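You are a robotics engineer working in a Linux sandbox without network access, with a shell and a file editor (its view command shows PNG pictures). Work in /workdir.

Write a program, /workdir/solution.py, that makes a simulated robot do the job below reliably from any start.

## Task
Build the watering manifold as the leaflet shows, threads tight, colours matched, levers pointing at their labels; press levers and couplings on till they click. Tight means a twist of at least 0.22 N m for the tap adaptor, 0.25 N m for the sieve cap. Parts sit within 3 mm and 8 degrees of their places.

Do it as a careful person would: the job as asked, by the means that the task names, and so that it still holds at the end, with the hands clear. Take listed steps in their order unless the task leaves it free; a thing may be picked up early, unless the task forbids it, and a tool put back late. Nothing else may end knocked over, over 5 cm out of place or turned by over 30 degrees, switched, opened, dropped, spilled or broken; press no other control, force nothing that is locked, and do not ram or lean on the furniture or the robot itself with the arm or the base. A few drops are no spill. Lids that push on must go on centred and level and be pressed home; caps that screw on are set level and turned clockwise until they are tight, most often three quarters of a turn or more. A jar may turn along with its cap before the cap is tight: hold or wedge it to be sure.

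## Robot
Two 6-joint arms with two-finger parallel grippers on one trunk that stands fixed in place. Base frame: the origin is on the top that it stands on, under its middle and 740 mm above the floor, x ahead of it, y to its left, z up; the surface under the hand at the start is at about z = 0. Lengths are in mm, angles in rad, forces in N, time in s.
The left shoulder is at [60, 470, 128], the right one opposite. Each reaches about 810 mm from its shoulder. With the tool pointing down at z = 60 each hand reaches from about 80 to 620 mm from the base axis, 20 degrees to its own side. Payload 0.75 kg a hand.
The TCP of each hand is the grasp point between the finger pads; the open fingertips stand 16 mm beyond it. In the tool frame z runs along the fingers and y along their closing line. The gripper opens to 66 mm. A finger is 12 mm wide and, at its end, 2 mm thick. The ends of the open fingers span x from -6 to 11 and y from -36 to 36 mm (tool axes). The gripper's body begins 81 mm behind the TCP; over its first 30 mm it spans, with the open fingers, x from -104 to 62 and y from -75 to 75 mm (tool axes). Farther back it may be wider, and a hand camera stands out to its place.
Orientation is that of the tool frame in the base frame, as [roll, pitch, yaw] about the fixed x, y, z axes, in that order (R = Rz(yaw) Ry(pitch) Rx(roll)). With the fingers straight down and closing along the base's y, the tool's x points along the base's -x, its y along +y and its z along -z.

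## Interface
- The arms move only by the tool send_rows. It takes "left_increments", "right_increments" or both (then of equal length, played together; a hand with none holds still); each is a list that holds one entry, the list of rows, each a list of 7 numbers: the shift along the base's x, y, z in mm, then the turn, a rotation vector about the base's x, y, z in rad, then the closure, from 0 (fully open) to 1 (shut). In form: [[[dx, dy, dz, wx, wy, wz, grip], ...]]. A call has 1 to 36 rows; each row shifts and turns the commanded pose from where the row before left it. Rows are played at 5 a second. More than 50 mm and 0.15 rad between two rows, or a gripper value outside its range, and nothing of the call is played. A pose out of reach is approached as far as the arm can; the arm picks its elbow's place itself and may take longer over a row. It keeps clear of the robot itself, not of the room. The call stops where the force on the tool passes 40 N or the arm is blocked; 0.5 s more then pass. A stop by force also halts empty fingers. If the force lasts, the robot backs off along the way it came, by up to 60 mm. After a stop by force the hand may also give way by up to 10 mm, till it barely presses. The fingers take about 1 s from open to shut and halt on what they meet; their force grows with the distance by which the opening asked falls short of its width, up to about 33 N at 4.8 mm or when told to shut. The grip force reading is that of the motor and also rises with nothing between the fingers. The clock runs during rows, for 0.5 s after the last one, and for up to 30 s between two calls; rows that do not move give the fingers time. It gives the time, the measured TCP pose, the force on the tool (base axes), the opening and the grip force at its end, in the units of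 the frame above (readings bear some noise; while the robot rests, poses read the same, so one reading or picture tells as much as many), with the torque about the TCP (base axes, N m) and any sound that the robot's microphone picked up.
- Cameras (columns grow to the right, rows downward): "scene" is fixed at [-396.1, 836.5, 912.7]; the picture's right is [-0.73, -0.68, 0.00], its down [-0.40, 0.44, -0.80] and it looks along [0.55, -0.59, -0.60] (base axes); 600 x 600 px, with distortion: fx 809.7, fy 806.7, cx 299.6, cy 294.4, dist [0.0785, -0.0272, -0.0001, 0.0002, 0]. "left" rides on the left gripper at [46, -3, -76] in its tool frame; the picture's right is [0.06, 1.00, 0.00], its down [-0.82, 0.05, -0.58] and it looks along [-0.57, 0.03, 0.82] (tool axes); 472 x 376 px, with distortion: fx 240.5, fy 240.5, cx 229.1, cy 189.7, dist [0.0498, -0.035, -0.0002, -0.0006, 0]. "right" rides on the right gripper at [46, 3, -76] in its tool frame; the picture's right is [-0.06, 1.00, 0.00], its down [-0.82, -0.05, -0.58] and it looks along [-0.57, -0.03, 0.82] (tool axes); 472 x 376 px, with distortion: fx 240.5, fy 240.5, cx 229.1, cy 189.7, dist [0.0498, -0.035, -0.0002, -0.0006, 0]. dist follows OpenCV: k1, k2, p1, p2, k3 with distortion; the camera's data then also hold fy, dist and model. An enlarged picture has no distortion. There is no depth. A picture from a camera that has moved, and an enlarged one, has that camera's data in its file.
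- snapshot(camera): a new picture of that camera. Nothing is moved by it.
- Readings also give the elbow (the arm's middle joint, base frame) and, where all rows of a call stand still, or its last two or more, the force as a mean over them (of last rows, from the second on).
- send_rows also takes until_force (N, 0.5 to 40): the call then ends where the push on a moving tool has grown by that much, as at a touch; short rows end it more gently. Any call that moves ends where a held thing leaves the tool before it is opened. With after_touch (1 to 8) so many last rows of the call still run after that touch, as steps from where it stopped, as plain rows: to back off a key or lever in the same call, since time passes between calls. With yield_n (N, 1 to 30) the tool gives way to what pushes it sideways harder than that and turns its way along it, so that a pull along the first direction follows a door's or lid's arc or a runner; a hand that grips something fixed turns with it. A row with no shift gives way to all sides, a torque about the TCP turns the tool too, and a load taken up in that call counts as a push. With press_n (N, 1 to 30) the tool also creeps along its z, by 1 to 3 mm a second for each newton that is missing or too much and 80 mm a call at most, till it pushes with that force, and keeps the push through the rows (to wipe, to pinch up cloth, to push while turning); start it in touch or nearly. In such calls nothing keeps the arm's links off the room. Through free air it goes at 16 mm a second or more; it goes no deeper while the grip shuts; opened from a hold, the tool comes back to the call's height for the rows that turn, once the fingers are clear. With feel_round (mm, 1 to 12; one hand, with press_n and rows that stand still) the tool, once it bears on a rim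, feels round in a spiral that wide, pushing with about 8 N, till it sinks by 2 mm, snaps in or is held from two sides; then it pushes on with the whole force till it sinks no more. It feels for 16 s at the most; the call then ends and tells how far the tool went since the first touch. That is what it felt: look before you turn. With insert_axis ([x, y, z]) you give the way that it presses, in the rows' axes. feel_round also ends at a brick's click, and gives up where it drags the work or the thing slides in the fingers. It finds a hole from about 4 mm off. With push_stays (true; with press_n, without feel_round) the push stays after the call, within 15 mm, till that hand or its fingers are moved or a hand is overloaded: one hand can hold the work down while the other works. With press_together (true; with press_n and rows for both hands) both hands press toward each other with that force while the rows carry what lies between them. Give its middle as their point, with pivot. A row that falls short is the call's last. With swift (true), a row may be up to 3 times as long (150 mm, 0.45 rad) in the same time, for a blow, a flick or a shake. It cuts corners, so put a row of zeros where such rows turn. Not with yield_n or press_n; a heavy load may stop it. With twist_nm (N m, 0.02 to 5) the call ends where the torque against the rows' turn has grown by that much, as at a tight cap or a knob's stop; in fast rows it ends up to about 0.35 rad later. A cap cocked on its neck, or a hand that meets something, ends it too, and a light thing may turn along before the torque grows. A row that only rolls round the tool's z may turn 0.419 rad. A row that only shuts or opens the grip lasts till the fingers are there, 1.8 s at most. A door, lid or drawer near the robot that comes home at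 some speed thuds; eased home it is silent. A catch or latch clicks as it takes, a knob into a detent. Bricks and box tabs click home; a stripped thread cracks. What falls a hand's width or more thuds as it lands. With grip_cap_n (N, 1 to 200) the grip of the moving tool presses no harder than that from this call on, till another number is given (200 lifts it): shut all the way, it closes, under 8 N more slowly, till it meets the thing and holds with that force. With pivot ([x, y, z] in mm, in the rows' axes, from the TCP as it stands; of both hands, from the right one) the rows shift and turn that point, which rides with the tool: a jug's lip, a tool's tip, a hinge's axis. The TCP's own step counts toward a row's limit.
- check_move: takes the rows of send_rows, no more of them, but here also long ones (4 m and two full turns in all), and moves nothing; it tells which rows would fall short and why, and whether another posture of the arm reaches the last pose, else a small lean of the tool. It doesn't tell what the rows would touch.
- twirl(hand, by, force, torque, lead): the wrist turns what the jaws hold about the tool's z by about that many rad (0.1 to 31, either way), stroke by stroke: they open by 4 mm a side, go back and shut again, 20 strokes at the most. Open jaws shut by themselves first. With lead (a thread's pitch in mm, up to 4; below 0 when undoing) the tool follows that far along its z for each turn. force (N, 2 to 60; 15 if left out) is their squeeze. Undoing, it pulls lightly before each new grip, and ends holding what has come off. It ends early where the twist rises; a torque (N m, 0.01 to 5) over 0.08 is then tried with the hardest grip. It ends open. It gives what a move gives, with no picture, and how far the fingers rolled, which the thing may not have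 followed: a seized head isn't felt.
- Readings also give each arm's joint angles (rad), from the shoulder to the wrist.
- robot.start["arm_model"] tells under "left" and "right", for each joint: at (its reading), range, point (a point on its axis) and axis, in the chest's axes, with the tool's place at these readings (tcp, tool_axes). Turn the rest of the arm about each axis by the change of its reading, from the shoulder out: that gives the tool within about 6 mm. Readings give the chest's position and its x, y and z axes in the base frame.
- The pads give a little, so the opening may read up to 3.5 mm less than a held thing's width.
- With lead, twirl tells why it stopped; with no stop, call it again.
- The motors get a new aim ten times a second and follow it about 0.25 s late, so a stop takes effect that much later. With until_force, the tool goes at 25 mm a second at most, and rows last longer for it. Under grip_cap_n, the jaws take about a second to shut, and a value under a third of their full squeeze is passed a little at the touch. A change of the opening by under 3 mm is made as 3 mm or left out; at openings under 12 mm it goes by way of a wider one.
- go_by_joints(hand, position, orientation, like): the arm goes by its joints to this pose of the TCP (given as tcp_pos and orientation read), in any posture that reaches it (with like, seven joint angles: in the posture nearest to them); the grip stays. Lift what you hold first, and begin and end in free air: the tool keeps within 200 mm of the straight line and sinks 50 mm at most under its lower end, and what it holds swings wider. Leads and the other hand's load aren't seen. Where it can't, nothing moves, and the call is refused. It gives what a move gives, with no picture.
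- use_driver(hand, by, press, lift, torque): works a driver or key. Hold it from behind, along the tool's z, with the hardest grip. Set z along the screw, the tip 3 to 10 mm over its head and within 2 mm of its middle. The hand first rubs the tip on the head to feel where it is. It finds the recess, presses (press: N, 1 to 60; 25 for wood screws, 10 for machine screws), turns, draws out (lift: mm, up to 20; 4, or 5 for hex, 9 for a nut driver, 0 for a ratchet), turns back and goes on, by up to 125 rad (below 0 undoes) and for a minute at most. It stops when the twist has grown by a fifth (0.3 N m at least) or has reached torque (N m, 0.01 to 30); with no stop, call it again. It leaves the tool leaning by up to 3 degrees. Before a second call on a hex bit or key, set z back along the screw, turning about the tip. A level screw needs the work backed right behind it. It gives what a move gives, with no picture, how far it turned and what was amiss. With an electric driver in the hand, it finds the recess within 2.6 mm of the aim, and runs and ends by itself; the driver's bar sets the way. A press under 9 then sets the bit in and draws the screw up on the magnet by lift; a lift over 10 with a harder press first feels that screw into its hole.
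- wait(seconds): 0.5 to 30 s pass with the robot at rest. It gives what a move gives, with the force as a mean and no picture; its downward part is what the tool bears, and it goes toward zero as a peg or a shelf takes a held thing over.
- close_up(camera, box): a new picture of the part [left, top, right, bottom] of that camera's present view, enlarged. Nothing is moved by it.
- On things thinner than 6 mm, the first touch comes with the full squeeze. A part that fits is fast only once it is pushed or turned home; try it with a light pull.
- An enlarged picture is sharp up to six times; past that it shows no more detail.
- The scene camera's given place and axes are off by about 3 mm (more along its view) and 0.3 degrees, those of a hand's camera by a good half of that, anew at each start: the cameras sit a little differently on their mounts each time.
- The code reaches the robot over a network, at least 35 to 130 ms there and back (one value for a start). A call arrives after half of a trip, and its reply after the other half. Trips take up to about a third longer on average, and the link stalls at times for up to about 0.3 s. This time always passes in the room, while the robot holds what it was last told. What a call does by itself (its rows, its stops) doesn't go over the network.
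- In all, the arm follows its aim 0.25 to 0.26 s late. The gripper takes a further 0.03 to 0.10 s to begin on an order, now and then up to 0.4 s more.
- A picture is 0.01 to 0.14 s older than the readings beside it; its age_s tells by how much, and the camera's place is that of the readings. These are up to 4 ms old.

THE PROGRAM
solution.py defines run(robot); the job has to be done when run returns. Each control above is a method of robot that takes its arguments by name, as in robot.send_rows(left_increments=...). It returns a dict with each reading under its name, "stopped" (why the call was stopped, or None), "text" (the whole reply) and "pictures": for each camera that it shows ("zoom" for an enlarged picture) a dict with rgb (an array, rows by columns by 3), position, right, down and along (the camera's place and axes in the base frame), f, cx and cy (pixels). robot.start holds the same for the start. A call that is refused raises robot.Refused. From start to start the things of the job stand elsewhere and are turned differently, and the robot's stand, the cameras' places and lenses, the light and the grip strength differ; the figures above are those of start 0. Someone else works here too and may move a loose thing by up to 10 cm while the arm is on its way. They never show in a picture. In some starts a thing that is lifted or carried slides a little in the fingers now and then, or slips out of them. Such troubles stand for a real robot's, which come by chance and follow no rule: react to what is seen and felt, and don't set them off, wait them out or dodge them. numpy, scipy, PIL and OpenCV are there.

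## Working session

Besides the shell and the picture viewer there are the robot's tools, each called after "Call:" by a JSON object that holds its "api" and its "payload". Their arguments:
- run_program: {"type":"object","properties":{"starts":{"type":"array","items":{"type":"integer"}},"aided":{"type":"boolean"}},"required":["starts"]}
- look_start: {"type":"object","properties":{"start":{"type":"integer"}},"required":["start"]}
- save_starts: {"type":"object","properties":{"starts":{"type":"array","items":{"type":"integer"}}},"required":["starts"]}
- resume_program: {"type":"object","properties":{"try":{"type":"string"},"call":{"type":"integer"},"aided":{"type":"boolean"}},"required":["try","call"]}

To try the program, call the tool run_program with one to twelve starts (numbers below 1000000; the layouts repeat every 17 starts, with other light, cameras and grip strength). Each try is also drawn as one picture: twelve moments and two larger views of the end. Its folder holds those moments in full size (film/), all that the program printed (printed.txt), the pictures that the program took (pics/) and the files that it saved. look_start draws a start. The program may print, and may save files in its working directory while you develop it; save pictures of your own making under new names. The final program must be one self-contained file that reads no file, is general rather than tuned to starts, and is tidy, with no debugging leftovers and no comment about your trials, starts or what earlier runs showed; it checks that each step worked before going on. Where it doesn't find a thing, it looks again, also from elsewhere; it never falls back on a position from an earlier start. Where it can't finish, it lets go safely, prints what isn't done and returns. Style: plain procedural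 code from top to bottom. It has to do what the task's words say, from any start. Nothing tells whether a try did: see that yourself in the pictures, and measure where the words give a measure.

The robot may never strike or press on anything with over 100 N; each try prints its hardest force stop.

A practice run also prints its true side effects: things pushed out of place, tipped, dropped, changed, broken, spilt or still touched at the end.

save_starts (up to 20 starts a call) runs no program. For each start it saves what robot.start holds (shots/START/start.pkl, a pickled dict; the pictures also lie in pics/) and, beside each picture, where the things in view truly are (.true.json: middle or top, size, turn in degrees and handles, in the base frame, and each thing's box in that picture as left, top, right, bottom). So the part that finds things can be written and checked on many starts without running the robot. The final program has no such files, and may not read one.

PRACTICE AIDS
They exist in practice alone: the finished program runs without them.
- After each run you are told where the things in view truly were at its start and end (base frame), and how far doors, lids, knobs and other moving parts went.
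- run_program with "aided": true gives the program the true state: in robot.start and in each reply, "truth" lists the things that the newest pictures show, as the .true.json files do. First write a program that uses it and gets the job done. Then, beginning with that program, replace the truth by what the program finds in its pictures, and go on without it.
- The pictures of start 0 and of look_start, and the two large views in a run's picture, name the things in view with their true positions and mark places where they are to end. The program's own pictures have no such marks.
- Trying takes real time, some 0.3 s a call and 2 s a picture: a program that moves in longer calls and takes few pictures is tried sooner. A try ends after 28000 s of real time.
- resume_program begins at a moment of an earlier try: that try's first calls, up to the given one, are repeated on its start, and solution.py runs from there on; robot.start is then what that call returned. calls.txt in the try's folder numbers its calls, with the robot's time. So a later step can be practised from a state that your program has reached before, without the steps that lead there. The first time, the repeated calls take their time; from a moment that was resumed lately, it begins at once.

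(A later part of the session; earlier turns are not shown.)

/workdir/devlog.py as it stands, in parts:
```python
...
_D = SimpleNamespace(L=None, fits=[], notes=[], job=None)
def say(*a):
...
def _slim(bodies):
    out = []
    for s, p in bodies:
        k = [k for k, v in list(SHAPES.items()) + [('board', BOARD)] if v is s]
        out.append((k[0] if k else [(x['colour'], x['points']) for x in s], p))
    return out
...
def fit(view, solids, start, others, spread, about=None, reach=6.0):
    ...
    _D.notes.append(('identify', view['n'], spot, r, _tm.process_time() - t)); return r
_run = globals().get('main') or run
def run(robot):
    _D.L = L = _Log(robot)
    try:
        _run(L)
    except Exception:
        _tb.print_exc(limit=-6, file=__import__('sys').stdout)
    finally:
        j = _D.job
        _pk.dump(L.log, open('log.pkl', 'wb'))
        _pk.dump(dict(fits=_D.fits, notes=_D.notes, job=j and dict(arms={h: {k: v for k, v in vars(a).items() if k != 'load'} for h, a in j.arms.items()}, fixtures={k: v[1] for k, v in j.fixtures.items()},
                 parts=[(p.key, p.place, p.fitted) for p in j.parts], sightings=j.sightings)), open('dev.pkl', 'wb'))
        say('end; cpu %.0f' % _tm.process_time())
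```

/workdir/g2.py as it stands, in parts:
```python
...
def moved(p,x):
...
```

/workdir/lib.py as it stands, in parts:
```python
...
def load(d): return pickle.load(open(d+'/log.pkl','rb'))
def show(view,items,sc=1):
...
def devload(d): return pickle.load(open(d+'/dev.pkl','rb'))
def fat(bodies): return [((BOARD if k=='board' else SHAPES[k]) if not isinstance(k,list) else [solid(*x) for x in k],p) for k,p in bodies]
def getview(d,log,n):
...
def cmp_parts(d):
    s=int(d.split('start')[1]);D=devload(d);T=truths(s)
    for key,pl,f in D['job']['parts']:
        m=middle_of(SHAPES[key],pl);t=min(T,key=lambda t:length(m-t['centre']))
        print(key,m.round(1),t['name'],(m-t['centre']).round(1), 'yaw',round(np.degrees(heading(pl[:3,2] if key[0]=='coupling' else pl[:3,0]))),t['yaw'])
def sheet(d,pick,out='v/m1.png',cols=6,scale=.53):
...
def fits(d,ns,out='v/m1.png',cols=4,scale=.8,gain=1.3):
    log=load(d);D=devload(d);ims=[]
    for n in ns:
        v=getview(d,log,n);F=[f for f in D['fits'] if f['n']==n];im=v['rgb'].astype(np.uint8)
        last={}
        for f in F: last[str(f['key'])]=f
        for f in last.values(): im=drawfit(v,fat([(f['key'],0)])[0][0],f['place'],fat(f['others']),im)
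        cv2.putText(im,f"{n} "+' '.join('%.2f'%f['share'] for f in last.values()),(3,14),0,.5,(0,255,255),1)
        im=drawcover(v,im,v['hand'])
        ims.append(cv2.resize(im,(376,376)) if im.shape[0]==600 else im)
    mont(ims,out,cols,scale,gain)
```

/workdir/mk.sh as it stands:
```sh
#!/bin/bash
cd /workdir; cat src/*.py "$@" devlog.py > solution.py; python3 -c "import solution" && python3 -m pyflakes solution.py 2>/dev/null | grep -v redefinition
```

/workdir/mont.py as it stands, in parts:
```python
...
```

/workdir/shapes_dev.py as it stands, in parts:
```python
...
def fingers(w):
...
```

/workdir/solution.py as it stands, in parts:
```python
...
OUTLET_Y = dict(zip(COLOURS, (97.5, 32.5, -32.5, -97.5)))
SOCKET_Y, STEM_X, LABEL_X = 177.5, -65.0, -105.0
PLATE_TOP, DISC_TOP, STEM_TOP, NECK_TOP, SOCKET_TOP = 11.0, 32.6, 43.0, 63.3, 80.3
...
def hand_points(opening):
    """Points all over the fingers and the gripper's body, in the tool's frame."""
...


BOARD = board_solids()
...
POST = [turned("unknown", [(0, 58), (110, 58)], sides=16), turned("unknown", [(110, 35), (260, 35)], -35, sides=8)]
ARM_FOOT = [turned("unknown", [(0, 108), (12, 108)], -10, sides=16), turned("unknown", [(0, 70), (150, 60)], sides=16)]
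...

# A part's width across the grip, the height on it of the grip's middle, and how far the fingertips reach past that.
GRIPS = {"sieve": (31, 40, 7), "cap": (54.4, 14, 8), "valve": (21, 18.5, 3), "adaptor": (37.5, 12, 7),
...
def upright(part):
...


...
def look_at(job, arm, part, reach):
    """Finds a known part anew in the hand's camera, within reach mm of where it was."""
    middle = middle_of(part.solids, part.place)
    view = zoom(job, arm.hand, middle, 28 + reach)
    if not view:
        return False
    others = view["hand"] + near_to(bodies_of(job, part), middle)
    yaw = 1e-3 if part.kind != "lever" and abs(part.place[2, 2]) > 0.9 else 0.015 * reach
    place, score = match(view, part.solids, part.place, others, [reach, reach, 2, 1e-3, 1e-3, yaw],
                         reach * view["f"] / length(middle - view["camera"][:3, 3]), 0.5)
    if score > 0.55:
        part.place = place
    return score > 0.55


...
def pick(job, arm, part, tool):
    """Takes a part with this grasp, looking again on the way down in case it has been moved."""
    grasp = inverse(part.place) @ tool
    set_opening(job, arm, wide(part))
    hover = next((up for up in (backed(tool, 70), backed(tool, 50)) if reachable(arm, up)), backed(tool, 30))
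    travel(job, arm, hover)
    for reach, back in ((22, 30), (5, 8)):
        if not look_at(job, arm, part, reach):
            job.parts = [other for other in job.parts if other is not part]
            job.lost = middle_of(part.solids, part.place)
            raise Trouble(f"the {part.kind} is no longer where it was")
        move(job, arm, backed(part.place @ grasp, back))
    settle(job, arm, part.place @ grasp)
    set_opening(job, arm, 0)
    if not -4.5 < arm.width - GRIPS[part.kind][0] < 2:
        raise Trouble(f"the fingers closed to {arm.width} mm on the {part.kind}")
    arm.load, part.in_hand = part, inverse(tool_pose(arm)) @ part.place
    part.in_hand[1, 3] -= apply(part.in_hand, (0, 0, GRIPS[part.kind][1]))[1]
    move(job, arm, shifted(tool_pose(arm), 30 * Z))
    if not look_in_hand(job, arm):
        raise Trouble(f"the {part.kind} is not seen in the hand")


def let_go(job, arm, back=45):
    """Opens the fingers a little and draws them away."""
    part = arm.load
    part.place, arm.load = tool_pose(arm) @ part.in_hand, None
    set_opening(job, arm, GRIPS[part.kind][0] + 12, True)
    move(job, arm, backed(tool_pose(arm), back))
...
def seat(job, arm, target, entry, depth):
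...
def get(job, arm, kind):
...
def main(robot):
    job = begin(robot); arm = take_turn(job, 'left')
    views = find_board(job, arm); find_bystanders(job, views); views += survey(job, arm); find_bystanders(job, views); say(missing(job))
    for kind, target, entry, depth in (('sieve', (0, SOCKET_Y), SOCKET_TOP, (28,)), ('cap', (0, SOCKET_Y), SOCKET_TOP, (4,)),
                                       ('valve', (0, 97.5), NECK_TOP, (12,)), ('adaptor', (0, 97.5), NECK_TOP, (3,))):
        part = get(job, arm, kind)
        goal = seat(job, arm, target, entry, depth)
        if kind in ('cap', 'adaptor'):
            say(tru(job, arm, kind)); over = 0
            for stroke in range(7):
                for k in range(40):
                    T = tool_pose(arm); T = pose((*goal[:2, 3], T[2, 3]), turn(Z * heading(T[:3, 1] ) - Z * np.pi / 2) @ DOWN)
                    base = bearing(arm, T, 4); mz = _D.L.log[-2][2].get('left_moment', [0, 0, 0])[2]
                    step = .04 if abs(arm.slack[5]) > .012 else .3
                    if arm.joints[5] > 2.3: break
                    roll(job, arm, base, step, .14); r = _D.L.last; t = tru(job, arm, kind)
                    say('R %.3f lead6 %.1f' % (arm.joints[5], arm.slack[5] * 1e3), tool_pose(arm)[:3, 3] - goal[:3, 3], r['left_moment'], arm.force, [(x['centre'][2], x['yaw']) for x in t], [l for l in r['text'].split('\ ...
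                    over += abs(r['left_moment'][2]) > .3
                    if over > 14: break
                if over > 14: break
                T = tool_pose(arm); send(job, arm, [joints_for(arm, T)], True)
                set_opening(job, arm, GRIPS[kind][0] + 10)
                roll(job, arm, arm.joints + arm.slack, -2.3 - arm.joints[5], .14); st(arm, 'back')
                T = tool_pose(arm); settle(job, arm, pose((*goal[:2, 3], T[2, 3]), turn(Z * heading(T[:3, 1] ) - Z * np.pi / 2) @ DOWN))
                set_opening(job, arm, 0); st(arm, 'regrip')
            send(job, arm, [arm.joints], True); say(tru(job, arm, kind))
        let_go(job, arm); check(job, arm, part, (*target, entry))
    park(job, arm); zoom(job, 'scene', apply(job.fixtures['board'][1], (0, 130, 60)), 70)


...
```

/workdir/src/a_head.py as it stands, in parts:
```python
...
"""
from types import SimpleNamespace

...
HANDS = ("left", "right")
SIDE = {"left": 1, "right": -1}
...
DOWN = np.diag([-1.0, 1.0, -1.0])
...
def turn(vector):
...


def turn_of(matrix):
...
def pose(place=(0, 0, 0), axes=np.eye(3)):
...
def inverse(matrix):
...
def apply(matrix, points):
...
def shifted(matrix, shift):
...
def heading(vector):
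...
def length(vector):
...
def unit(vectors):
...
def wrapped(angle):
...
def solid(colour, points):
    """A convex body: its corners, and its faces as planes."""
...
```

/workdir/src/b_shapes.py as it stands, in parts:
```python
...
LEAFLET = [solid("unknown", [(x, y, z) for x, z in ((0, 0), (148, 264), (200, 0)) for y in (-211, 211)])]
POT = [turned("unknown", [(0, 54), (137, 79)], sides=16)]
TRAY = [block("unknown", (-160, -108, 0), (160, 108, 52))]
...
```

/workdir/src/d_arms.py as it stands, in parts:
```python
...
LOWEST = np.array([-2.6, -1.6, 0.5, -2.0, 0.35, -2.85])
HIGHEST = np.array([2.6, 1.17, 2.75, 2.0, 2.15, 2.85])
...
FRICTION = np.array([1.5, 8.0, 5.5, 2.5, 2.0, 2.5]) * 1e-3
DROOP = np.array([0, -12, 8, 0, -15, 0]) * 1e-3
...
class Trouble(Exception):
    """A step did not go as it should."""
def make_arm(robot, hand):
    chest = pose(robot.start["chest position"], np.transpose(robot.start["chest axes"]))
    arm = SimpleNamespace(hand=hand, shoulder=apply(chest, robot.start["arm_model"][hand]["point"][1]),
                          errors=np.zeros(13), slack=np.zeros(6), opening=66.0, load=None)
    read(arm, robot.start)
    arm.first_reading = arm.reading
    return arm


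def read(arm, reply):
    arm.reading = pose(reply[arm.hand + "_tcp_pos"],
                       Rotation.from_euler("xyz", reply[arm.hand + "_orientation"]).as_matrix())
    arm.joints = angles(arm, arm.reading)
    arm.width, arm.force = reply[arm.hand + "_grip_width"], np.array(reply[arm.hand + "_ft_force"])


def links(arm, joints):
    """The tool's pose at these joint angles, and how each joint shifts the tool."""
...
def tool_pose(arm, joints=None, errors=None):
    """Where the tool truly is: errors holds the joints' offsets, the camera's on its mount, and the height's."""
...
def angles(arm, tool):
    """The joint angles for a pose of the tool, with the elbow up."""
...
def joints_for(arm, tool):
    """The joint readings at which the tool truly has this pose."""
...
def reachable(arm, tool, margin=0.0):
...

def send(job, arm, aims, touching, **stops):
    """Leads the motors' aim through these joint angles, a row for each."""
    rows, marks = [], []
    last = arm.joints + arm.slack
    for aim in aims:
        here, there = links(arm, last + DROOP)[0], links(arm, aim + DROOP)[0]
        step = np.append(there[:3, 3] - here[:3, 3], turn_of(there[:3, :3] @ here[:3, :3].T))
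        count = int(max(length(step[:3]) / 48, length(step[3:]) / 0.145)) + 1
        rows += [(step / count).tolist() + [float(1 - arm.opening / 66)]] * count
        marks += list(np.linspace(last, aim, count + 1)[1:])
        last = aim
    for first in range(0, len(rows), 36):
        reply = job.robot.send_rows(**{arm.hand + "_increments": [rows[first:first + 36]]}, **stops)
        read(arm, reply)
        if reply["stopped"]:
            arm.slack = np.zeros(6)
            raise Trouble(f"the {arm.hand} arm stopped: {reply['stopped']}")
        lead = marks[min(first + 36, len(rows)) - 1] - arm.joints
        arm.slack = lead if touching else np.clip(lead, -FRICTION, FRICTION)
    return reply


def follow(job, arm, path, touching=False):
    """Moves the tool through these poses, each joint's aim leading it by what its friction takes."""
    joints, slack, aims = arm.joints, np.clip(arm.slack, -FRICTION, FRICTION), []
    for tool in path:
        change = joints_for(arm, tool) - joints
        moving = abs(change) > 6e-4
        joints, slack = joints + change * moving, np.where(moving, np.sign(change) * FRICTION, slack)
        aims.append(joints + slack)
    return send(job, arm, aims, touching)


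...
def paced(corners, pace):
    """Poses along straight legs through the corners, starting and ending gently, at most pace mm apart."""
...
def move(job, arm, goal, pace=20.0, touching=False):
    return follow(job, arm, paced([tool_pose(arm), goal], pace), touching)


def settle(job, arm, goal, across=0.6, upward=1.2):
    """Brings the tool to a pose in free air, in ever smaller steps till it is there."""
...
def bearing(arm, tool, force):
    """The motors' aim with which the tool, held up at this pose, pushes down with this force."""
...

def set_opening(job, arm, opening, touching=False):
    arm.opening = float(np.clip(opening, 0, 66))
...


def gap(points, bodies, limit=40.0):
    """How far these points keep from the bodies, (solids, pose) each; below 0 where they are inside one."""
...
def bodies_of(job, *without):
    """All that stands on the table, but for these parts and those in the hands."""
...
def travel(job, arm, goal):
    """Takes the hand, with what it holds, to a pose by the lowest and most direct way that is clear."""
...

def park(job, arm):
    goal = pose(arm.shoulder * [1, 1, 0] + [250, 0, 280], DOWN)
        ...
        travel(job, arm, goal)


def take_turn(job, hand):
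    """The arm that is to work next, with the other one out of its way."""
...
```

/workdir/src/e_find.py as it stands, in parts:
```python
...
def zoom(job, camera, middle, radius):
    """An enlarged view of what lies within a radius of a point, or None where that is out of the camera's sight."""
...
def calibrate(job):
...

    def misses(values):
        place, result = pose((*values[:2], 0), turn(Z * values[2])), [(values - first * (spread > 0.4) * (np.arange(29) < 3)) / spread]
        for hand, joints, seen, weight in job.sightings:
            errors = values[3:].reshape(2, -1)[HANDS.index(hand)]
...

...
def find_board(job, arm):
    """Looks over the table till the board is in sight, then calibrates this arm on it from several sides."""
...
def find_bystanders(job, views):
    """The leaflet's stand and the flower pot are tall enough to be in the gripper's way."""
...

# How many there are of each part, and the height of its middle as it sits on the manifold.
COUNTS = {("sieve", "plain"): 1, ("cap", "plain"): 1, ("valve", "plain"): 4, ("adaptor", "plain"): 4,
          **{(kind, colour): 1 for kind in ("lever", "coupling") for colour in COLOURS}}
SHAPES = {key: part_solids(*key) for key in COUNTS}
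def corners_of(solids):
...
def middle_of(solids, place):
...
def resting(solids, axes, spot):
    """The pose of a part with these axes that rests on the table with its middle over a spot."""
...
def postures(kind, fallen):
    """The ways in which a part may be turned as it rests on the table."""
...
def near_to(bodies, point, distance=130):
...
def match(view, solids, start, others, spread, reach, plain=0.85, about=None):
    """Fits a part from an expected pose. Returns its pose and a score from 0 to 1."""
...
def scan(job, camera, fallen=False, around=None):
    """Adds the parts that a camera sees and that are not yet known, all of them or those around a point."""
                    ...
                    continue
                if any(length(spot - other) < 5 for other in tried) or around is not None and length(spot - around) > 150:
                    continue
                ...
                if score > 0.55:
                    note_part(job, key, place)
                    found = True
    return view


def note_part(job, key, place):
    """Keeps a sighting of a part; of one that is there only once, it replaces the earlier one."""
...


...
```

```bash
cd /workdir
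python3 - <<'E'
import re
s=open('src/d_arms.py').read()
s=s.replace('''errors=np.zeros(13), slack=np.zeros(6), opening=66.0, load=None)
    read(arm, robot.start)
    arm.first_reading = arm.reading
''','''errors=np.zeros(13), slack=np.zeros(6), opening=66.0, load=None, clicked=False)
    read(arm, robot.start)
    arm.first_reading, arm.aim = arm.reading, links(arm, arm.joints + DROOP)[0]
    if length(turn_of(arm.aim[:3, :3] @ DOWN.T)) < 0.05:
        arm.aim[:3, :3] = DOWN
''')
s=s.replace('''    arm.width, arm.force = reply[arm.hand + "_grip_width"], np.array(reply[arm.hand + "_ft_force"])
''','''    arm.width, arm.twist = reply[arm.hand + "_grip_width"], reply[arm.hand + "_moment"][2]
''')
a=s.index('def send(');b=s.index('def follow(')
s=s[:a]+'''def send(job, arm, aims, touching):
    """Leads the motors' aim through these joint angles, a row for each."""
    rows, marks, last = [], [], arm.joints + arm.slack
    droop = angles(arm, arm.aim) - last
    for aim in aims:
        here, arm.aim = arm.aim, links(arm, aim + droop)[0]
        step = np.append(arm.aim[:3, 3] - here[:3, 3], turn_of(arm.aim[:3, :3] @ here[:3, :3].T))
        count = int(max(length(step[:3]) / 48, length(step[3:]) / 0.145)) + 1
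        rows += [(step / count).tolist() + [float(1 - arm.opening / 66)]] * count
        marks += list(np.linspace(last, aim, count + 1)[1:])
        last = aim
    for first in range(0, len(rows), 36):
        reply = job.robot.send_rows(**{arm.hand + "_increments": [rows[first:first + 36]]})
        read(arm, reply)
        arm.clicked |= "click" in reply["text"]
        if reply["stopped"]:
            arm.aim, arm.slack = links(arm, arm.joints + DROOP)[0], np.zeros(6)
            raise Trouble(f"the {arm.hand} arm stopped: {reply['stopped']}")
        lead = marks[min(first + 36, len(rows)) - 1] - arm.joints
        arm.slack = lead if touching else np.clip(lead, -FRICTION, FRICTION)


'''+s[b:]
s=s.replace("    return send(job, arm, aims, touching)","    send(job, arm, aims, touching)").replace("    return follow(job, arm, paced([tool_pose(arm), goal], pace), touching)","    follow(job, arm, paced([tool_pose(arm), goal], pace), touching)")
s=s.replace('''def set_opening(''','''def ease_off(job, arm):
    """Takes the push and the twist off what the tool touches."""
    send(job, arm, [arm.joints + arm.slack / 2, arm.joints], True)


def set_opening(''')
s=s.replace('''def park(job, arm):''','''def raised(arm, tool, height, way=Z):
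    """The pose that lies this far along a way from the tool's, or as far as the arm's reach allows."""
    return next((up for up in (shifted(tool, way * step) for step in np.arange(height, 0, -5)) if reachable(arm, up)), tool)


def park(job, arm):''')
open('src/d_arms.py','w').write(s)

s=open('src/e_find.py').read()
s=s.replace('''    def misses(values):
        place, result = pose((*values[:2], 0), turn(Z * values[2])), [(values - first * (spread > 0.4) * (np.arange(29) < 3)) / spread]
''','''    def misses(values):
        place, result = pose((*values[:2], 0), turn(Z * values[2])), [values[3:] / spread[3:]]
''')
s=s.replace("# How many there are of each part, and the height of its middle as it sits on the manifold.\n","")
s=s.replace("note_part(job, key, place)\n                    found","note_part(job, key, place, score)\n                    found")
a=s.index('def note_part(');
s=s[:a]+'''def note_part(job, key, place, score):
    """Keeps a sighting of a part, in place of any earlier one at that spot."""
    middle = middle_of(SHAPES[key], place)
    job.parts = [part for part in job.parts if length(middle_of(part.solids, part.place) - middle) > 15]
    job.parts.append(SimpleNamespace(key=key, kind=key[0], solids=SHAPES[key], place=place, score=score))


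def forget(job, part):
    job.parts = [other for other in job.parts if other is not part]


def missing(job):
    return [key for key in COUNTS if sum(part.key == key for part in job.parts) < job.needed[key]]


def look_from(job, arm, spot, yaw, fallen, around=None):
    """Scans the table with the tool over a spot, or as near to that as the arm reaches."""
    goal = pose((*spot[:2], 270), turn(Z * yaw) @ DOWN)
    out = unit((goal[:3, 3] - arm.shoulder) * [1, 1, 0])
    for step in (0, -25, 25, -50, 50, -75, -100, -130, -160):
        if reachable(arm, shifted(goal, step * out), 0.05):
            travel(job, arm, shifted(goal, step * out))
            return [scan(job, arm.hand, fallen, around)]
    return []


# Where a hand looks from to survey its side of the table: x, y outward, and its turn outward.
SURVEY_VIEWS = [(200, 60, 0), (310, 170, 0.1), (290, 150, 1.57), (300, 380, 1.57), (400, 400, 0), (240, 200, -2.9), (330, 560, 1.57)]
FURTHER_VIEWS = [(400, 200, -0.6), (430, 330, 0.6), (330, 330, -1.57), (180, 120, -1.57), (260, 300, 2.6), (430, 540, 0),
                 (270, 560, 2.6), (280, 380, 0), (130, 250, -1.0)]


def survey(job, hand, stations, fallen=False, thorough=True):
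    """Scans from all these stations or, if not thorough, till no part is missing."""
    views = []
    for x, y, yaw in stations:
        if thorough or missing(job):
            views += look_from(job, take_turn(job, hand), (x, SIDE[hand] * y), SIDE[hand] * yaw, fallen)
    return views


def nearest_hand(job, spot):
    return min(HANDS, key=lambda hand: length(job.arms[hand].shoulder - spot))


def search_around(job, spot, fallen):
    """Looks for what is missing near the spot where it was last known, from several sides."""
    arm = take_turn(job, nearest_hand(job, spot))
    for swerve in (0, 1.6, -1.6):
        if missing(job):
            yaw = heading(spot - arm.shoulder) + swerve
            look_from(job, arm, spot - turn(Z * yaw) @ (70 * X), yaw, fallen, spot)


def search_everywhere(job, fallen):
    for hand in HANDS:
        survey(job, hand, FURTHER_VIEWS + SURVEY_VIEWS * fallen, fallen, False)
    if missing(job):
        for arm in job.arms.values():
            park(job, arm)
        scan(job, "scene", fallen)
'''
s=s.replace("around is not None and length(spot - around) > 150","around is not None and length(spot - around) > 220")
open('src/e_find.py','w').write(s)
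E
cat > src/f_handle.py <<'E'


# ---------------------------------------------------------------- picking up and putting down

# A part's width across the grip, the height on it of the grip's middle, and how far the fingertips reach past that.
GRIPS = {"sieve": (31, 40, 7), "cap": (54.4, 14, 8), "valve": (21, 18.5, 3), "adaptor": (37.5, 12, 7),
         "lever": (20, 9, 3.5), "coupling": (30, 14, 6)}
LEVER_LENGTH, FINGERTIP = 46.0, 16.0
# The fingers lean about their closing line; at the tipping lean a quarter turn just keeps the gripper off the table.
PLAIN_LEANS, TIPPING_LEAN = (0.0, -0.25, 0.25, -0.5), 0.66


def tips_left(place):
    """How many quarter turns a part in this pose is from standing upright."""
    return int(round(np.arccos(np.clip(place[2, 2], -1, 1)) / (np.pi / 2)))


def grasps(part, place, lean):
    """Poses of the tool, in the part's frame, that hold it with the closing line level."""
    _, height, beyond = GRIPS[part.kind]
    middle, lines = (0, 0, height), np.arange(24) * np.pi / 12
    if part.kind == "lever" and tips_left(place):
        middle, lines = (-13, 0, 8), heading(place[:3, 0]) + np.array([0, np.pi])
    elif part.kind == "lever":
        lines = heading(place[:3, 0]) + np.array([-0.5, 0.5]) * np.pi
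    elif tips_left(place) == 1:
        middle, lines = (0, 0, min(height, 28)), heading(place[:3, 2]) + np.array([-0.5, 0.5]) * np.pi
    middle = apply(place, middle)
    depth = min(beyond, (middle[2] - apply(place, corners_of(part.solids))[:, 2].min() - 2.5 - 6 * abs(np.sin(lean))) / np.cos(lean))
    for angle in lines:
        line = turn(Z * angle) @ X
        down = turn(line * lean) @ -Z
        yield inverse(place) @ pose(middle + down * (depth - FINGERTIP), np.transpose([np.cross(line, down), line, down]))


def breadth(part, grasp):
    return LEVER_LENGTH if part.kind == "lever" and abs(grasp[0, 1]) > 0.7 else GRIPS[part.kind][0]


def backed(tool, distance):
    return shifted(tool, -distance * tool[:3, 2])


def room_at(arm, tool, opening, bodies, rise=30):
    """The gap that the hand keeps as it comes to a pose along its fingers; -inf if that is out of reach."""
    if not all(reachable(arm, near, 0.03) for near in (tool, backed(tool, 30), shifted(tool, rise * Z))):
        return -np.inf
    points = hand_points(min(opening, 66))
    if apply(tool, points)[:, 2].min() < -2.5:
        return -np.inf
    return gap(np.vstack([apply(tool, points), apply(backed(tool, 45), points)]), bodies, 20)


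def strain(arm, tool):
    """How near a pose takes the arm to the ends of its range, in mm of room that it is worth."""
    joints = joints_for(arm, tool)
    return 20 * np.maximum(0.5 - np.minimum(joints - LOWEST, HIGHEST - joints), 0).sum() + abs(joints[5] - joints[0])


def clear_grasps(job, part, place, arms, leans):
    """The arms and grasps that have room to take a part from a place, the easiest first."""
    bodies = bodies_of(job, part)
    for least in (6, 1):
        for lean in leans:
            options = [(room_at(arm, place @ grasp, breadth(part, grasp) + 18, bodies), arm, grasp)
                       for arm in arms for grasp in grasps(part, place, lean)]
            options = [(strain(arm, place @ grasp) - room, arm, grasp) for room, arm, grasp in options if room > least]
            yield from (option[1:] for option in sorted(options, key=lambda option: option[0]))


def look_at(job, arm, part, reach):
    """Finds a known part anew in the hand's camera, within reach mm of where it was."""
    middle = middle_of(part.solids, part.place)
    view = zoom(job, arm.hand, middle, 28 + reach)
    if not view:
        return False
    others = view["hand"] + near_to(bodies_of(job, part), middle)
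    yaw = 1e-3 if part.kind != "lever" and tips_left(part.place) != 1 else 0.015 * reach
    place, score = match(view, part.solids, part.place, others, [reach, reach, 2, 1e-3, 1e-3, yaw],
                         reach * view["f"] / length(middle - view["camera"][:3, 3]), 0.5)
    if score > 0.55:
        part.place = place
    return score > 0.55


def held_pose(arm):
    return tool_pose(arm) @ arm.load.in_hand


def holds(arm):
    return arm.load is not None and -4.5 < arm.width - arm.load.width < 2.5


def look_in_hand(job, arm):
    """Measures how the held part sits between the fingers."""
    part, tool, start = arm.load, tool_pose(arm), held_pose(arm)
    view = zoom(job, arm.hand, middle_of(part.solids, start), 0.63 * length(np.ptp(corners_of(part.solids), axis=0)))
    about = pose(apply(tool, (0, 0, 8)), tool[:3, :3])
    for spread, reach in (([1.5, 1.5, 1.5, 0.01, 0.02, 0.01], 12), ([5, 1.5, 5, 0.02, 0.2, 0.02], 50)):
        place, score = match(view, part.solids, start, view["hand"], spread, reach, 0.3, about)
        if score > 0.6 and holds(arm):
            part.in_hand = inverse(tool) @ place
            return
    raise Trouble(f"the {part.kind} is not seen as it should be in the hand")


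def pick(job, arm, part, grasp):
    """Takes a part with this grasp, looking again on the way down in case it has been moved."""
    take_turn(job, arm.hand)
    part.width, tool = breadth(part, grasp), part.place @ grasp
    arm.opening = min(part.width + 18, 66)
    travel(job, arm, raised(arm, tool, 70, -tool[:3, 2]))
    for reach, back in ((22, 30), (5, 8)):
        if not look_at(job, arm, part, reach):
            forget(job, part)
            job.lost = (middle_of(part.solids, part.place), False)
            raise Trouble(f"the {part.kind} is no longer where it was")
        move(job, arm, raised(arm, part.place @ grasp, back, -tool[:3, 2]))
    settle(job, arm, part.place @ grasp)
    arm.load, part.in_hand = part, inverse(tool_pose(arm)) @ part.place
    set_opening(job, arm, 0)
    if not holds(arm):
        raise Trouble(f"the fingers closed to {arm.width} mm on the {part.kind}")
    part.in_hand[1, 3] = inverse(grasp)[1, 3]


def lift(job, arm):
    move(job, arm, raised(arm, tool_pose(arm), 30))
    look_in_hand(job, arm)


def let_go(job, arm):
    """Opens the fingers a little and draws them away."""
    part, tool = arm.load, tool_pose(arm)
    part.place, arm.load = held_pose(arm), None
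    set_opening(job, arm, part.width + 14, True)
    move(job, arm, raised(arm, tool, 45, -tool[:3, 2]))


def put_down(job, arm, place):
    """Sets the held part on the table, levelled as far as the hand has room for that."""
    part, bodies = arm.load, bodies_of(job)
    planned = place @ inverse(part.in_hand)
    travel(job, arm, raised(arm, planned, 35))
    look_in_hand(job, arm)
    goal = place @ inverse(part.in_hand)
    if room_at(arm, goal, part.width + 14, bodies) < 0:
        goal = resting(part.solids, (planned @ part.in_hand)[:3, :3], middle_of(part.solids, place)) @ inverse(part.in_hand)
    move(job, arm, shifted(goal, 4 * Z))
    for _ in range(6):
        height = tool_pose(arm)[2, 3]
        send(job, arm, [bearing(arm, pose((*goal[:2, 3], height), goal[:3, :3]), 3)] * 2, True)
        if height - tool_pose(arm)[2, 3] < 0.5 and height < goal[2, 3] + 2.5:
            break
    ease_off(job, arm)
    let_go(job, arm)
    part.place = shifted(place, (part.place[:3, 3] - place[:3, 3]) * [1, 1, 0])


def free_spots(job, part, arms):
    """Free spots on the table, first those that are handy for all these arms."""
    bodies = bodies_of(job, part)
    ring = np.array([(r * np.cos(a), r * np.sin(a), z) for r in (0, 15, 30) for a in np.arange(8) * np.pi / 4 for z in (6, 30)])
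    spots = [np.array((x, y, 0.0)) for x in range(100, 420, 25) for y in range(-400, 401, 25)]
    spots.sort(key=lambda spot: max(max(abs(length((spot - arm.shoulder)[:2]) - 400), 30) for arm in arms)
               + 0.1 * length(spot - part.place[:3, 3]))
    return (spot for spot in spots if gap(ring + spot, bodies) > 12)


def set_downs(job, arm, part, grasp, axes, arms):
    """Poses with these axes, at any heading, in which an arm with this grasp can set a part on the table."""
    bodies = bodies_of(job, part)
    for spot in islice(free_spots(job, part, [arm] + arms), 24):
        places = [resting(part.solids, turn(Z * yaw) @ axes, spot) for yaw in np.arange(16) * np.pi / 8]
        options = [(room_at(arm, place @ grasp, breadth(part, grasp) + 14, bodies), place) for place in places]
        options = sorted(((strain(arm, place @ grasp) - room, place) for room, place in options if room > 9), key=lambda option: option[0])
        alike = part.kind != "lever" and abs(axes[2, 2]) > 0.9
        yield from (place for _, place in options[:1 if alike else None])
E
cat > src/g_plan.py <<'E'


# ---------------------------------------------------------------- bringing a part to the arm that can fit it

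def seat_pose(job, seat, board=None):
    return (job.fixtures["board"][1] if board is None else board) @ pose((*seat.spot, seat.home))


def seating(job, arm, part, grasp, seat):
    """The easiest turn of a part on its seat for an arm that holds it with this grasp; None if there is none."""
    bodies, options = bodies_of(job, part), []
    for yaw in [0.0] if part.kind == "lever" else np.arange(16) * np.pi / 8:
        turning = pose(axes=turn(Z * yaw))
        tool = seat_pose(job, seat) @ turning @ grasp
        room = room_at(arm, tool, part_width(part) + 14, bodies, seat.entry - seat.home + 14)
        if room > 0:
            options.append((strain(arm, tool) + 2 * abs(wrapped(heading(-tool[:3, 0]))) - room, turning))
    return min(options, key=lambda option: option[0], default=(0, None))[1]


def part_width(part):
    return GRIPS[part.kind][0]


def seat_leans(job, part, seat):
    """For each hand, the leans of the fingers with which it can put a part on this seat."""
    leans = (0.0,) if seat.twist else PLAIN_LEANS[:3]
    return {hand: [lean for lean in leans if any(seating(job, arm, part, grasp, seat) is not None
                                                 for grasp in islice(grasps(part, np.eye(4), lean), 2))]
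            for hand, arm in job.arms.items()}


def direct_way(job, part, place, seat):
    """An arm and a grasp that take a part from a place straight to its seat, or None."""
    for lean in PLAIN_LEANS if tips_left(place) == 0 else ():
        arms = [job.arms[hand] for hand in HANDS if lean in seat.leans[hand]]
        for arm, grasp in clear_grasps(job, part, place, arms, [lean]):
            if part.kind != "lever" or seating(job, arm, part, grasp, seat) is not None:
                return arm, grasp
    return None


def tippings(job, part, place, arms):
    """Arms and grasps that can turn a part a quarter toward upright, with the axes that it then has."""
    for arm, grasp in clear_grasps(job, part, place, arms, [TIPPING_LEAN]):
        axes = turn((place @ grasp)[:3, 1] * -np.pi / 2) @ place[:3, :3]
        if tips_left(axes) < tips_left(place):
            yield arm, grasp, axes


def remoteness(job, part, place, seat, limit=np.inf):
    """A rank for how much handling a part at this place still needs; ranks from the limit on aren't told apart."""
    tips = tips_left(place)
    if tips == 0:
        return 0 if direct_way(job, part, place, seat) else 1
    for rank, arms in enumerate((fitting_arms(job, seat), job.arms.values()), 3 * tips - 1):
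        if rank >= limit or next(tippings(job, part, place, arms), None):
            return rank
    return 3 * tips + 1


def fitting_arms(job, seat):
    return [job.arms[hand] for hand in HANDS if seat.leans[hand]]


def plan_move(job, part, seat):
    """An arm, a grasp and a place on the table that leave a part as near as may be to a direct way."""
    moves, arms = [], job.arms.values()
    for arm in arms:
        if tips_left(part.place):
            moves += islice(tippings(job, part, part.place, [arm]), 1)
    for arm in arms:
        plain = clear_grasps(job, part, part.place, [arm], PLAIN_LEANS)
        moves += [(arm, grasp, part.place[:3, :3]) for _, grasp in islice(plain, 2 if tips_left(part.place) or part.kind == "lever" else 1)]
    best, rank = None, remoteness(job, part, part.place, seat)
    for arm, grasp, axes in moves:
        floor = max(3 * tips_left(axes) - 1, 0)
        for takers in [[taker] for taker in fitting_arms(job, seat)] + [[]]:
            for place in set_downs(job, arm, part, grasp, axes, takers):
                if rank <= floor:
                    break
                new_rank = remoteness(job, part, place, seat, rank)
                if new_rank < rank:
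                    best, rank = (arm, grasp, place), new_rank
    if best is None:
        raise Trouble(f"no way is clear to take the {part.kind}")
    return best


def choose(job, seat):
    """The handiest of the parts that suit a seat."""
    if not any(part.key == seat.key for part in job.parts):
        search_everywhere(job, True)
    parts = [part for part in job.parts if part.key == seat.key]
    if not parts:
        raise Trouble(f"no {seat.name} is to be seen")
    seat.leans = seat_leans(job, parts[0], seat)
    takers = fitting_arms(job, seat)
    if not takers:
        raise Trouble(f"the seat of the {seat.name} is out of reach")
    trusted = sorted(parts, key=lambda part: -part.score)[:job.needed[seat.key]]
    return min(trusted, key=lambda part: (not on_seat(job, part, seat), remoteness(job, part, part.place, seat),
                                          min(length(part.place[:3, 3] - arm.shoulder) for arm in takers)))


def on_seat(job, part, seat):
    local = inverse(seat_pose(job, seat)) @ part.place
    return length(local[:2, 3]) < 6 and local[2, 2] > 0.95 and -4 < local[2, 3] < seat.entry - seat.home + 4


def fetch(job, part, seat):
    """Stands a part up and hands it over by way of the table as needed; returns the arm that then holds it."""
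    for _ in range(6):
        way = direct_way(job, part, part.place, seat)
        if way:
            pick(job, way[0], part, way[1])
            return way[0]
        arm, grasp, place = plan_move(job, part, seat)
        pick(job, arm, part, grasp)
        lift(job, arm)
        put_down(job, arm, place)
    raise Trouble(f"the {part.kind} could not be brought within reach")
E
cat > src/h_build.py <<'E'


# ---------------------------------------------------------------- fitting the parts

# The leaflet's steps: the part, the heights of its underside where it meets its seat and when it is home,
# and the twist reading at which its thread is surely tight.
STEPS = [("sieve", SOCKET_TOP, 51.0, 0), ("cap", SOCKET_TOP, 72.0, 0.45), ("valve", NECK_TOP, 51.4, 0),
         ("adaptor", 66.0, 57.0, 0.42), ("lever", STEM_TOP, 33.0, 0), ("coupling", 100.5, 81.0, 0)]
PRESSED = ("lever", "coupling")
STROKE_END = 2.65
# Where to aim, try after try, if a part doesn't go in.
NUDGES = [(0, 0), (0, 0), (1, 0), (-1, 0), (0, 1), (0, -1)]


def list_seats(job):
    """All seats in the leaflet's order; within a step, those farthest from the arms come first."""
    seats = []
    for kind, entry, home, twist in STEPS:
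        spots = {"plain": (0, SOCKET_Y)} if kind in ("sieve", "cap") else {
            colour: (STEM_X * (kind == "lever"), y) for colour, y in OUTLET_Y.items()}
        step = [SimpleNamespace(key=(kind, colour if kind in PRESSED else "plain"), spot=spot, entry=entry, home=home, twist=twist,
                                name=kind if colour == "plain" else f"{kind} of the {colour} outlet")
                for colour, spot in spots.items()]
        seats += sorted(step, key=lambda seat: abs(seat_pose(job, seat)[1, 3]))
    return seats


def sight_seat(job, arm, seat, hiding):
    """The seat's pose as the hand's camera sees the board from here."""
    solids, board = job.fixtures["board"]
    spot = apply(board, (*seat.spot, seat.entry))
    view = zoom(job, arm.hand, spot, 70)
    if view:
        place, share, _ = fit(view, solids, board, view["hand"] + hiding, [0.8] * 3 + [0.002] * 3, pose(spot), 6)
        if share > 0.5:
            return seat_pose(job, seat, place)
    raise Trouble(f"the seat of the {seat.name} is not seen clearly")


def set_on(job, arm, seat):
    """Lowers the held part onto its seat, guided by the hand's camera. Returns the seat's pose."""
    part, clear = arm.load, seat.entry - seat.home + (9 if seat.key[0] == "adaptor" else 0)
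    turning = seating(job, arm, part, inverse(part.in_hand), seat)
    if turning is None:
        raise Trouble(f"the {part.kind} sits badly in the hand")
    travel(job, arm, raised(arm, seat_pose(job, seat) @ turning @ inverse(part.in_hand), clear + 30))
    for nudge in NUDGES:
        for height in (clear + 12, clear + 5)[nudge != NUDGES[0]:]:
            look_in_hand(job, arm)
            home = shifted(sight_seat(job, arm, seat, [(part.solids, held_pose(arm))]), (*nudge, 0))
            goal = home @ turning @ inverse(part.in_hand)
            move(job, arm, raised(arm, goal, height))
        settle(job, arm, shifted(goal, (seat.entry - seat.home + 3) * Z), 0.4, 2.5)
        arm.clicked = False
        if sink(job, arm, goal) < ENGAGED[part.kind]:
            return home
        ease_off(job, arm)
        move(job, arm, raised(arm, goal, clear + 7))
    raise Trouble(f"the {part.kind} doesn't go onto its seat")


# How far over its home a part may stand under a light push, once it has found its seat.
ENGAGED = {"sieve": 6, "cap": 7.8, "valve": 6, "adaptor": 8.5, "lever": 8, "coupling": 15}


def push(job, arm, goal, force, rows=2):
    """Pushes down over a pose of the tool with a force. Returns how high over that pose the tool then is."""
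    send(job, arm, [bearing(arm, pose((*goal[:2, 3], tool_pose(arm)[2, 3]), goal[:3, :3]), force)] * rows, True)
    return tool_pose(arm)[2, 3] - goal[2, 3]


def sink(job, arm, goal):
    """Lets the tool down toward a pose under a light push till it comes to rest. Returns its height over the pose."""
    height = tool_pose(arm)[2, 3] - goal[2, 3]
    for _ in range(20):
        before, height = height, push(job, arm, goal, 4)
        if before - height < 0.4 or height < 1:
            break
    return height


def press_home(job, arm, goal):
    """Presses the held part down ever harder till it clicks."""
    for force in (9, 14, 19, 24, 28, 31, 31):
        clicked = arm.clicked
        push(job, arm, goal, force, 3)
        if clicked:
            break


def plumb(arm, spot):
    """The tool's pose if it stood upright over a spot, at its present height and heading."""
    tool = tool_pose(arm)
    return pose((*spot[:2], tool[2, 3]), turn(Z * (heading(tool[:3, 1]) - np.pi / 2)) @ DOWN)


def grip_anew(job, arm, home):
    """Lets go of the part on its thread, turns the hand back and takes hold again."""
    part = arm.load
    ease_off(job, arm)
    part.place, arm.load = pose((*home[:2, 3], held_pose(arm)[2, 3]), home[:3, :3]), None
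    set_opening(job, arm, part.width + 12)
    settle(job, arm, plumb(arm, home[:, 3]), 1.5)
    send(job, arm, [np.append((arm.joints + arm.slack)[:5], -STROKE_END)], False)
    _, height, beyond = GRIPS[part.kind]
    goal = plumb(arm, home[:, 3])
    goal[2, 3] = part.place[2, 3] + height + FINGERTIP - beyond
    settle(job, arm, goal, 0.6, 2)
    arm.load, part.in_hand = part, inverse(tool_pose(arm)) @ part.place
    set_opening(job, arm, 0)
    if not holds(arm):
        raise Trouble(f"the fingers closed to {arm.width} mm on the {part.kind}")


def screw_tight(job, arm, seat, home):
    """Turns the held part clockwise under a light push, stroke by stroke, till the twist shows that it is tight."""
    if tool_pose(arm)[2, 2] > -np.cos(0.03):
        grip_anew(job, arm, home)
    turned_by, firm = 0.0, 0
    while turned_by < 32:
        if arm.joints[5] > STROKE_END:
            grip_anew(job, arm, home)
        step = min(0.26, STROKE_END + 0.08 - arm.joints[5]) if arm.twist < 0.16 else 0.05
        aim = bearing(arm, plumb(arm, home[:, 3]), 4)
        aim[5] = arm.joints[5] + arm.slack[5] + step
        send(job, arm, [aim], True)
        turned_by, firm = turned_by + step, firm + (arm.twist > seat.twist - 0.1)
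        if arm.twist > seat.twist and firm > 1 or firm > 9:
            return
    raise Trouble(f"the {arm.load.kind} doesn't come tight")


def inspect(job, arm, part, seat):
    """Looks whether a part that was let go sits home on its seat."""
    home = sight_seat(job, arm, seat, [(part.solids, part.place)])
    start = shifted(home, Z * np.clip(part.place[2, 3] - home[2, 3], 0, 20))
    solids, board = job.fixtures["board"]
    view = zoom(job, arm.hand, middle_of(part.solids, start), 45)
    others = view["hand"] + [(solids, home @ inverse(seat_pose(job, seat)) @ board)]
    place, score = match(view, part.solids, start, others, [0.7, 0.7, 8, 0.02, 0.02, 0.05], 45, 0.15)
    miss = inverse(home) @ place
    if score < 0.4:
        forget(job, part)
        job.lost = (home[:3, 3], True)
        raise Trouble(f"the {part.kind} is not seen on its seat")
    part.place = seat_pose(job, seat) @ miss
    if length(miss[:3, 3]) > 2.5 or length(turn_of(miss)[:3 if part.kind == "lever" else 2]) > 0.1:
        raise Trouble(f"the {part.kind} is not home: it is {length(miss[:3, 3]):.1f} mm off")


def install(job, seat):
    part = choose(job, seat)
    seated = on_seat(job, part, seat)
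    arm = fetch(job, part, seat)
    if seated:
        home = seat_pose(job, seat)
        home[:2, 3] = part.place[:2, 3]
    else:
        lift(job, arm)
        home = set_on(job, arm, seat)
    if seat.twist:
        screw_tight(job, arm, seat, home)
    if part.kind in PRESSED:
        press_home(job, arm, tool_pose(arm))
    ease_off(job, arm)
    let_go(job, arm)
    inspect(job, arm, part, seat)
    forget(job, part)
    job.needed[seat.key] -= 1
    job.parts = [other for other in job.parts if job.needed[other.key]]
    solids, board = job.fixtures["board"]
    fitted = [solid(body["colour"], body["points"] + (*seat.spot, seat.home)) for body in part.solids]
    job.fixtures["board"] = (solids + fitted, board)


def recover(job, seat):
    """Empties the hands after some trouble, draws them up, and looks for a part that has gone astray."""
    for arm in job.arms.values():
        part = arm.load
        if part and not holds(arm):
            forget(job, part)
            job.lost, arm.load = (tool_pose(arm)[:3, 3] * [1, 1, 0], True), None
            set_opening(job, arm, part.width + 14)
        elif part:
            part.place = held_pose(arm)
            if on_seat(job, part, seat) or part.place[2, 3] < 4:
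                ease_off(job, arm)
                let_go(job, arm)
            else:
                move(job, arm, raised(arm, tool_pose(arm), 20))
                axes = min(postures(part.kind, True), key=lambda axes: length(turn_of(axes.T @ part.place[:3, :3])[:2]))
                place = next(set_downs(job, arm, part, inverse(part.in_hand), axes, []), None)
                put_down(job, arm, place)
        if tool_pose(arm)[2, 3] < 130:
            move(job, arm, raised(arm, tool_pose(arm), 45))
    if job.lost:
        (spot, fallen), job.lost = job.lost, None
        search_around(job, spot, fallen)


def prepare(job):
    """Calibrates both arms on the board and finds what stands on the table."""
    views = []
    for hand in HANDS:
        views += find_board(job, take_turn(job, hand))
        find_bystanders(job, views)
        views += survey(job, hand, SURVEY_VIEWS)
    find_bystanders(job, views)
    search_everywhere(job, False)


def run(robot):
    arms = {hand: make_arm(robot, hand) for hand in HANDS}
    fixtures = {"post": (POST, pose()), **{hand: (ARM_FOOT, pose(arm.shoulder * [1, 1, 0])) for hand, arm in arms.items()}}
    job = SimpleNamespace(robot=robot, arms=arms, fixtures=fixtures, parts=[], needed=dict(COUNTS), sightings=[], levels={}, lost=None)
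    prepare(job)
    seats = list_seats(job)
    while seats:
        for _ in range(5):
            try:
                install(job, seats[0])
                break
            except Trouble as trouble:
                print(f"{seats[0].name}: {trouble}")
                recover(job, seats[0])
        else:
            break
        seats.pop(0)
    for arm in arms.values():
        park(job, arm)
    print("Not done: " + ", ".join(seat.name for seat in seats) if seats else "The manifold is built.")
E
sed -i 's/^from types import SimpleNamespace/from itertools import islice\nfrom types import SimpleNamespace/' src/a_head.py
python3 - <<'E'
s=open('/workdir/devlog.py').read()
s=s.replace("_run = globals().get('main') or run",'''def _wrap(name, show):
    f = globals()[name]
    def g(*a, **k):
        t = _tm.process_time(); r = f(*a, **k); say(name, *show(r, *a, **k), *(['cpu %.0f' % (_tm.process_time() - t)] if _tm.process_time() - t > 5 else [])); return r
    globals()[name] = g
def _rel(job, arm):
    return (inverse(job.fixtures['board'][1]) @ held_pose(arm))[:3, 3]
_wrap('prepare', lambda r, job: (missing(job), len(job.parts), sorted(job.fixtures)))
_wrap('choose', lambda r, job, seat: ('=====', seat.name, r.place[:3, 3], seat.leans))
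_wrap('plan_move', lambda r, *a: (r[0].hand, r[2][:3, 3], 'tips', tips_left(r[2]), 'q', joints_for(r[0], r[2] @ r[1])))
_wrap('pick', lambda r, job, arm, part, grasp: (arm.hand, part.place[:3, 3], 'w', arm.width, 'q', arm.joints))
_wrap('look_in_hand', lambda r, job, arm: (' ', arm.load.in_hand[:3, 3], arm.load.in_hand[:3, 2]))
_wrap('sight_seat', lambda r, job, arm, seat, h: (' ', r[:3, 3] - seat_pose(job, seat)[:3, 3], round(_D.fits[-1]['share'], 2)))
_wrap('put_down', lambda r, job, arm, place: (place[:3, 3],))
_wrap('push', lambda r, job, arm, goal, force, rows=2: ('  ', force, 'h %.1f' % r, _rel(job, arm), 'off', (tool_pose(arm) - goal)[:2, 3], _D.L.last[arm.hand + '_ft_force'], 'CLICK' * arm.clicked))
_wrap('grip_anew', lambda r, job, arm, home: (_rel(job, arm), arm.width))
_wrap('screw_tight', lambda r, job, arm, *a: (_rel(job, arm), [e[2][arm.hand + '_moment'][2] for e in _D.L.log[-8:] if e[0] == 'send_rows']))
_inspect = inspect
def inspect(job, arm, part, seat):
    try: _inspect(job, arm, part, seat)
    finally:
        m = inverse(seat_pose(job, seat)) @ part.place; say('inspect', seat.name, m[:3, 3], turn_of(m), round(_D.fits[-1]['share'], 2))
_wrap('recover', lambda r, job, seat: (missing(job),))
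_run = globals().get('main') or run''')
s=s.replace("(p.key, p.place, p.fitted)","(p.key, p.place, p.score)")
s=s.replace("        out.append((k[0] if k else","        if len(s) >= len(BOARD) and s[0] is BOARD[0] and not k: out.append((('board+', [(x['colour'], x['points'][::1].astype(np.float32)) for x in s[len(BOARD):]]), p)); continue\n        out.append((k[0] if k else")
s=s.replace("            return r\n        return f","            for l in r['text'].split('\\n'):\n                if any(w in l for w in ('sound', 'heard', 'click', 'thud', 'crack', 'reach', 'stopped')): say('   !!', l[:200])\n            return r\n        return f")
open('/workdir/devlog.py','w').write(s)
s=open('/workdir/lib.py').read()
s=s.replace("def fat(bodies): return [((BOARD","def fat(bodies): return [(BOARD+[solid(*x) for x in k[1]] if k[0]=='board+' else (BOARD")
s=s.replace("last[str(f['key'])]=f","last[str(f['key'])[:30]]=f")
open('/workdir/lib.py','w').write(s)
E
./mk.sh; wc -l solution.py
```

```text
1537 solution.py
```

```bash
cd /workdir; export OMP_NUM_THREADS=1 OPENBLAS_NUM_THREADS=1; cat > p1.py <<'E'
from lib import *
import sys,time
def mkjob(d):
    log=load(d);D=devload(d);robot=SimpleNamespace(start=log[0][2])
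    arms={h:make_arm(robot,h) for h in HANDS}
    for h in HANDS: arms[h].errors=D['job']['arms'][h]['errors']
    S={'post':POST,'left':ARM_FOOT,'right':ARM_FOOT,'board':BOARD,'leaflet':LEAFLET,'pot':POT,'tray':TRAY}
    job=SimpleNamespace(robot=robot,arms=arms,fixtures={k:(S[k],v) for k,v in D['job']['fixtures'].items()},parts=[],needed=dict(COUNTS),lost=None)
    for k,p,s in D['job']['parts']: note_part(job,k,p,1.)
    return job
def search_everywhere(*a): pass
if __name__=='__main__':
  for d in sys.argv[1:]:
    job=mkjob(d);print(d,job.fixtures['board'][1][:3,3],missing(job))
    for seat in list_seats(job):
        t=time.time()
        try:
            part=choose(job,seat);o=[seat.name,part.place[:2,3].round(),{h[0]:v for h,v in seat.leans.items()}]
            for _ in range(6):
                w=direct_way(job,part,part.place,seat)
                if w: o+=['direct',w[0].hand];break
                arm,g,pl=plan_move(job,part,seat);part.place=pl;o+=[arm.hand,pl[:2,3].round(),tips_left(pl)]
            forget(job,part);job.needed[seat.key]-=1
            solids, board = job.fixtures["board"]
            job.fixtures["board"] = (solids + [solid(body["colour"], body["points"] + (*seat.spot, seat.home)) for body in part.solids], board)
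            print(*o,'%.1fs'%(time.time()-t))
        except Trouble as e: print(seat.name,e)
E
ls -d runs/00[89]*; timeout 550 python3 p1.py runs/008_start0 runs/009_start6 | sed 's/ of the//; s/ outlet//'
```

```text
runs/008_start0
runs/008_start5
runs/008_start7
runs/008_start9
runs/009_start4
runs/009_start6Traceback (most recent call last):
  File "/workdir/p1.py", line 14, in <module>
    job=mkjob(d);print(d,job.fixtures['board'][1][:3,3],missing(job))
  File "/workdir/p1.py", line 4, in mkjob
    log=load(d);D=devload(d);robot=SimpleNamespace(start=log[0][2])
                  ~~~~~~~^^^
  File "/workdir/lib.py", line 15, in devload
    def devload(d): return pickle.load(open(d+'/dev.pkl','rb'))
                                       ~~~~^^^^^^^^^^^^^^^^^^^
FileNotFoundError: [Errno 2] No such file or directory: 'runs/008_start0/dev.pkl'
```

```bash
cd /workdir; export OMP_NUM_THREADS=1 OPENBLAS_NUM_THREADS=1; timeout 550 python3 p1.py runs/009_start4 runs/009_start6 | sed 's/ of the//; s/ outlet//'
```

```text
runs/009_start4 [ 311.204 -142.689    0.   ] [('cap', 'plain'), ('valve', 'plain'), ('coupling', 'yellow')]
sieve [381. 148.] {'l': [0.0, -0.25, 0.25], 'r': [-0.25, 0.25]} direct left 0.2sTraceback (most recent call last):
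  File "/workdir/p1.py", line 18, in <module>
    part=choose(job,seat);o=[seat.name,part.place[:2,3].round(),{h[0]:v for h,v in seat.leans.items()}]
  File "/workdir/src/g_plan.py", line 93, in choose
    search_everywhere(job, True)
    ~~~~~~~~~~~~~~~~~^^^^^^^^^^^
  File "/workdir/src/e_find.py", line 310, in search_everywhere
    survey(job, hand, FURTHER_VIEWS + SURVEY_VIEWS * fallen, fallen, False)
    ~~~~~~^^^^^^^^^^^^^^^^^^^^^^^^^^^^^^^^^^^^^^^^^^^^^^^^^^^^^^^^^^^^^^^^^
  File "/workdir/src/e_find.py", line 291, in survey
    views += look_from(job, take_turn(job, hand), (x, SIDE[hand] * y), SIDE[hand] * yaw, fallen)
                            ~~~~~~~~~^^^^^^^^^^^
  File "/workdir/src/d_arms.py", line 226, in take_turn
    park(job, job.arms[OTHER[hand]])
    ~~~~^^^^^^^^^^^^^^^^^^^^^^^^^^^^
  File "/workdir/src/d_arms.py", line 221, in park
    travel(job, arm, goal)
    ~~~~~~^^^^^^^^^^^^^^^^
  File "/workdir/src/d_arms.py", line 210, in travel
    follow(job, arm, paced(best, 36))
    ~~~~~~^^^^^^^^^^^^^^^^^^^^^^^^^^^
  File "/workdir/src/d_arms.py", line 108, in follow
    send(job, arm, aims, touching)
    ~~~~^^^^^^^^^^^^^^^^^^^^^^^^^^
  File "/workdir/src/d_arms.py", line 90, in send
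    reply = job.robot.send_rows(**{arm.hand + "_increments": [rows[first:first + 36]]})
            ^^^^^^^^^^^^^^^^^^^
AttributeError: 'types.SimpleNamespace' object has no attribute 'send_rows'
```

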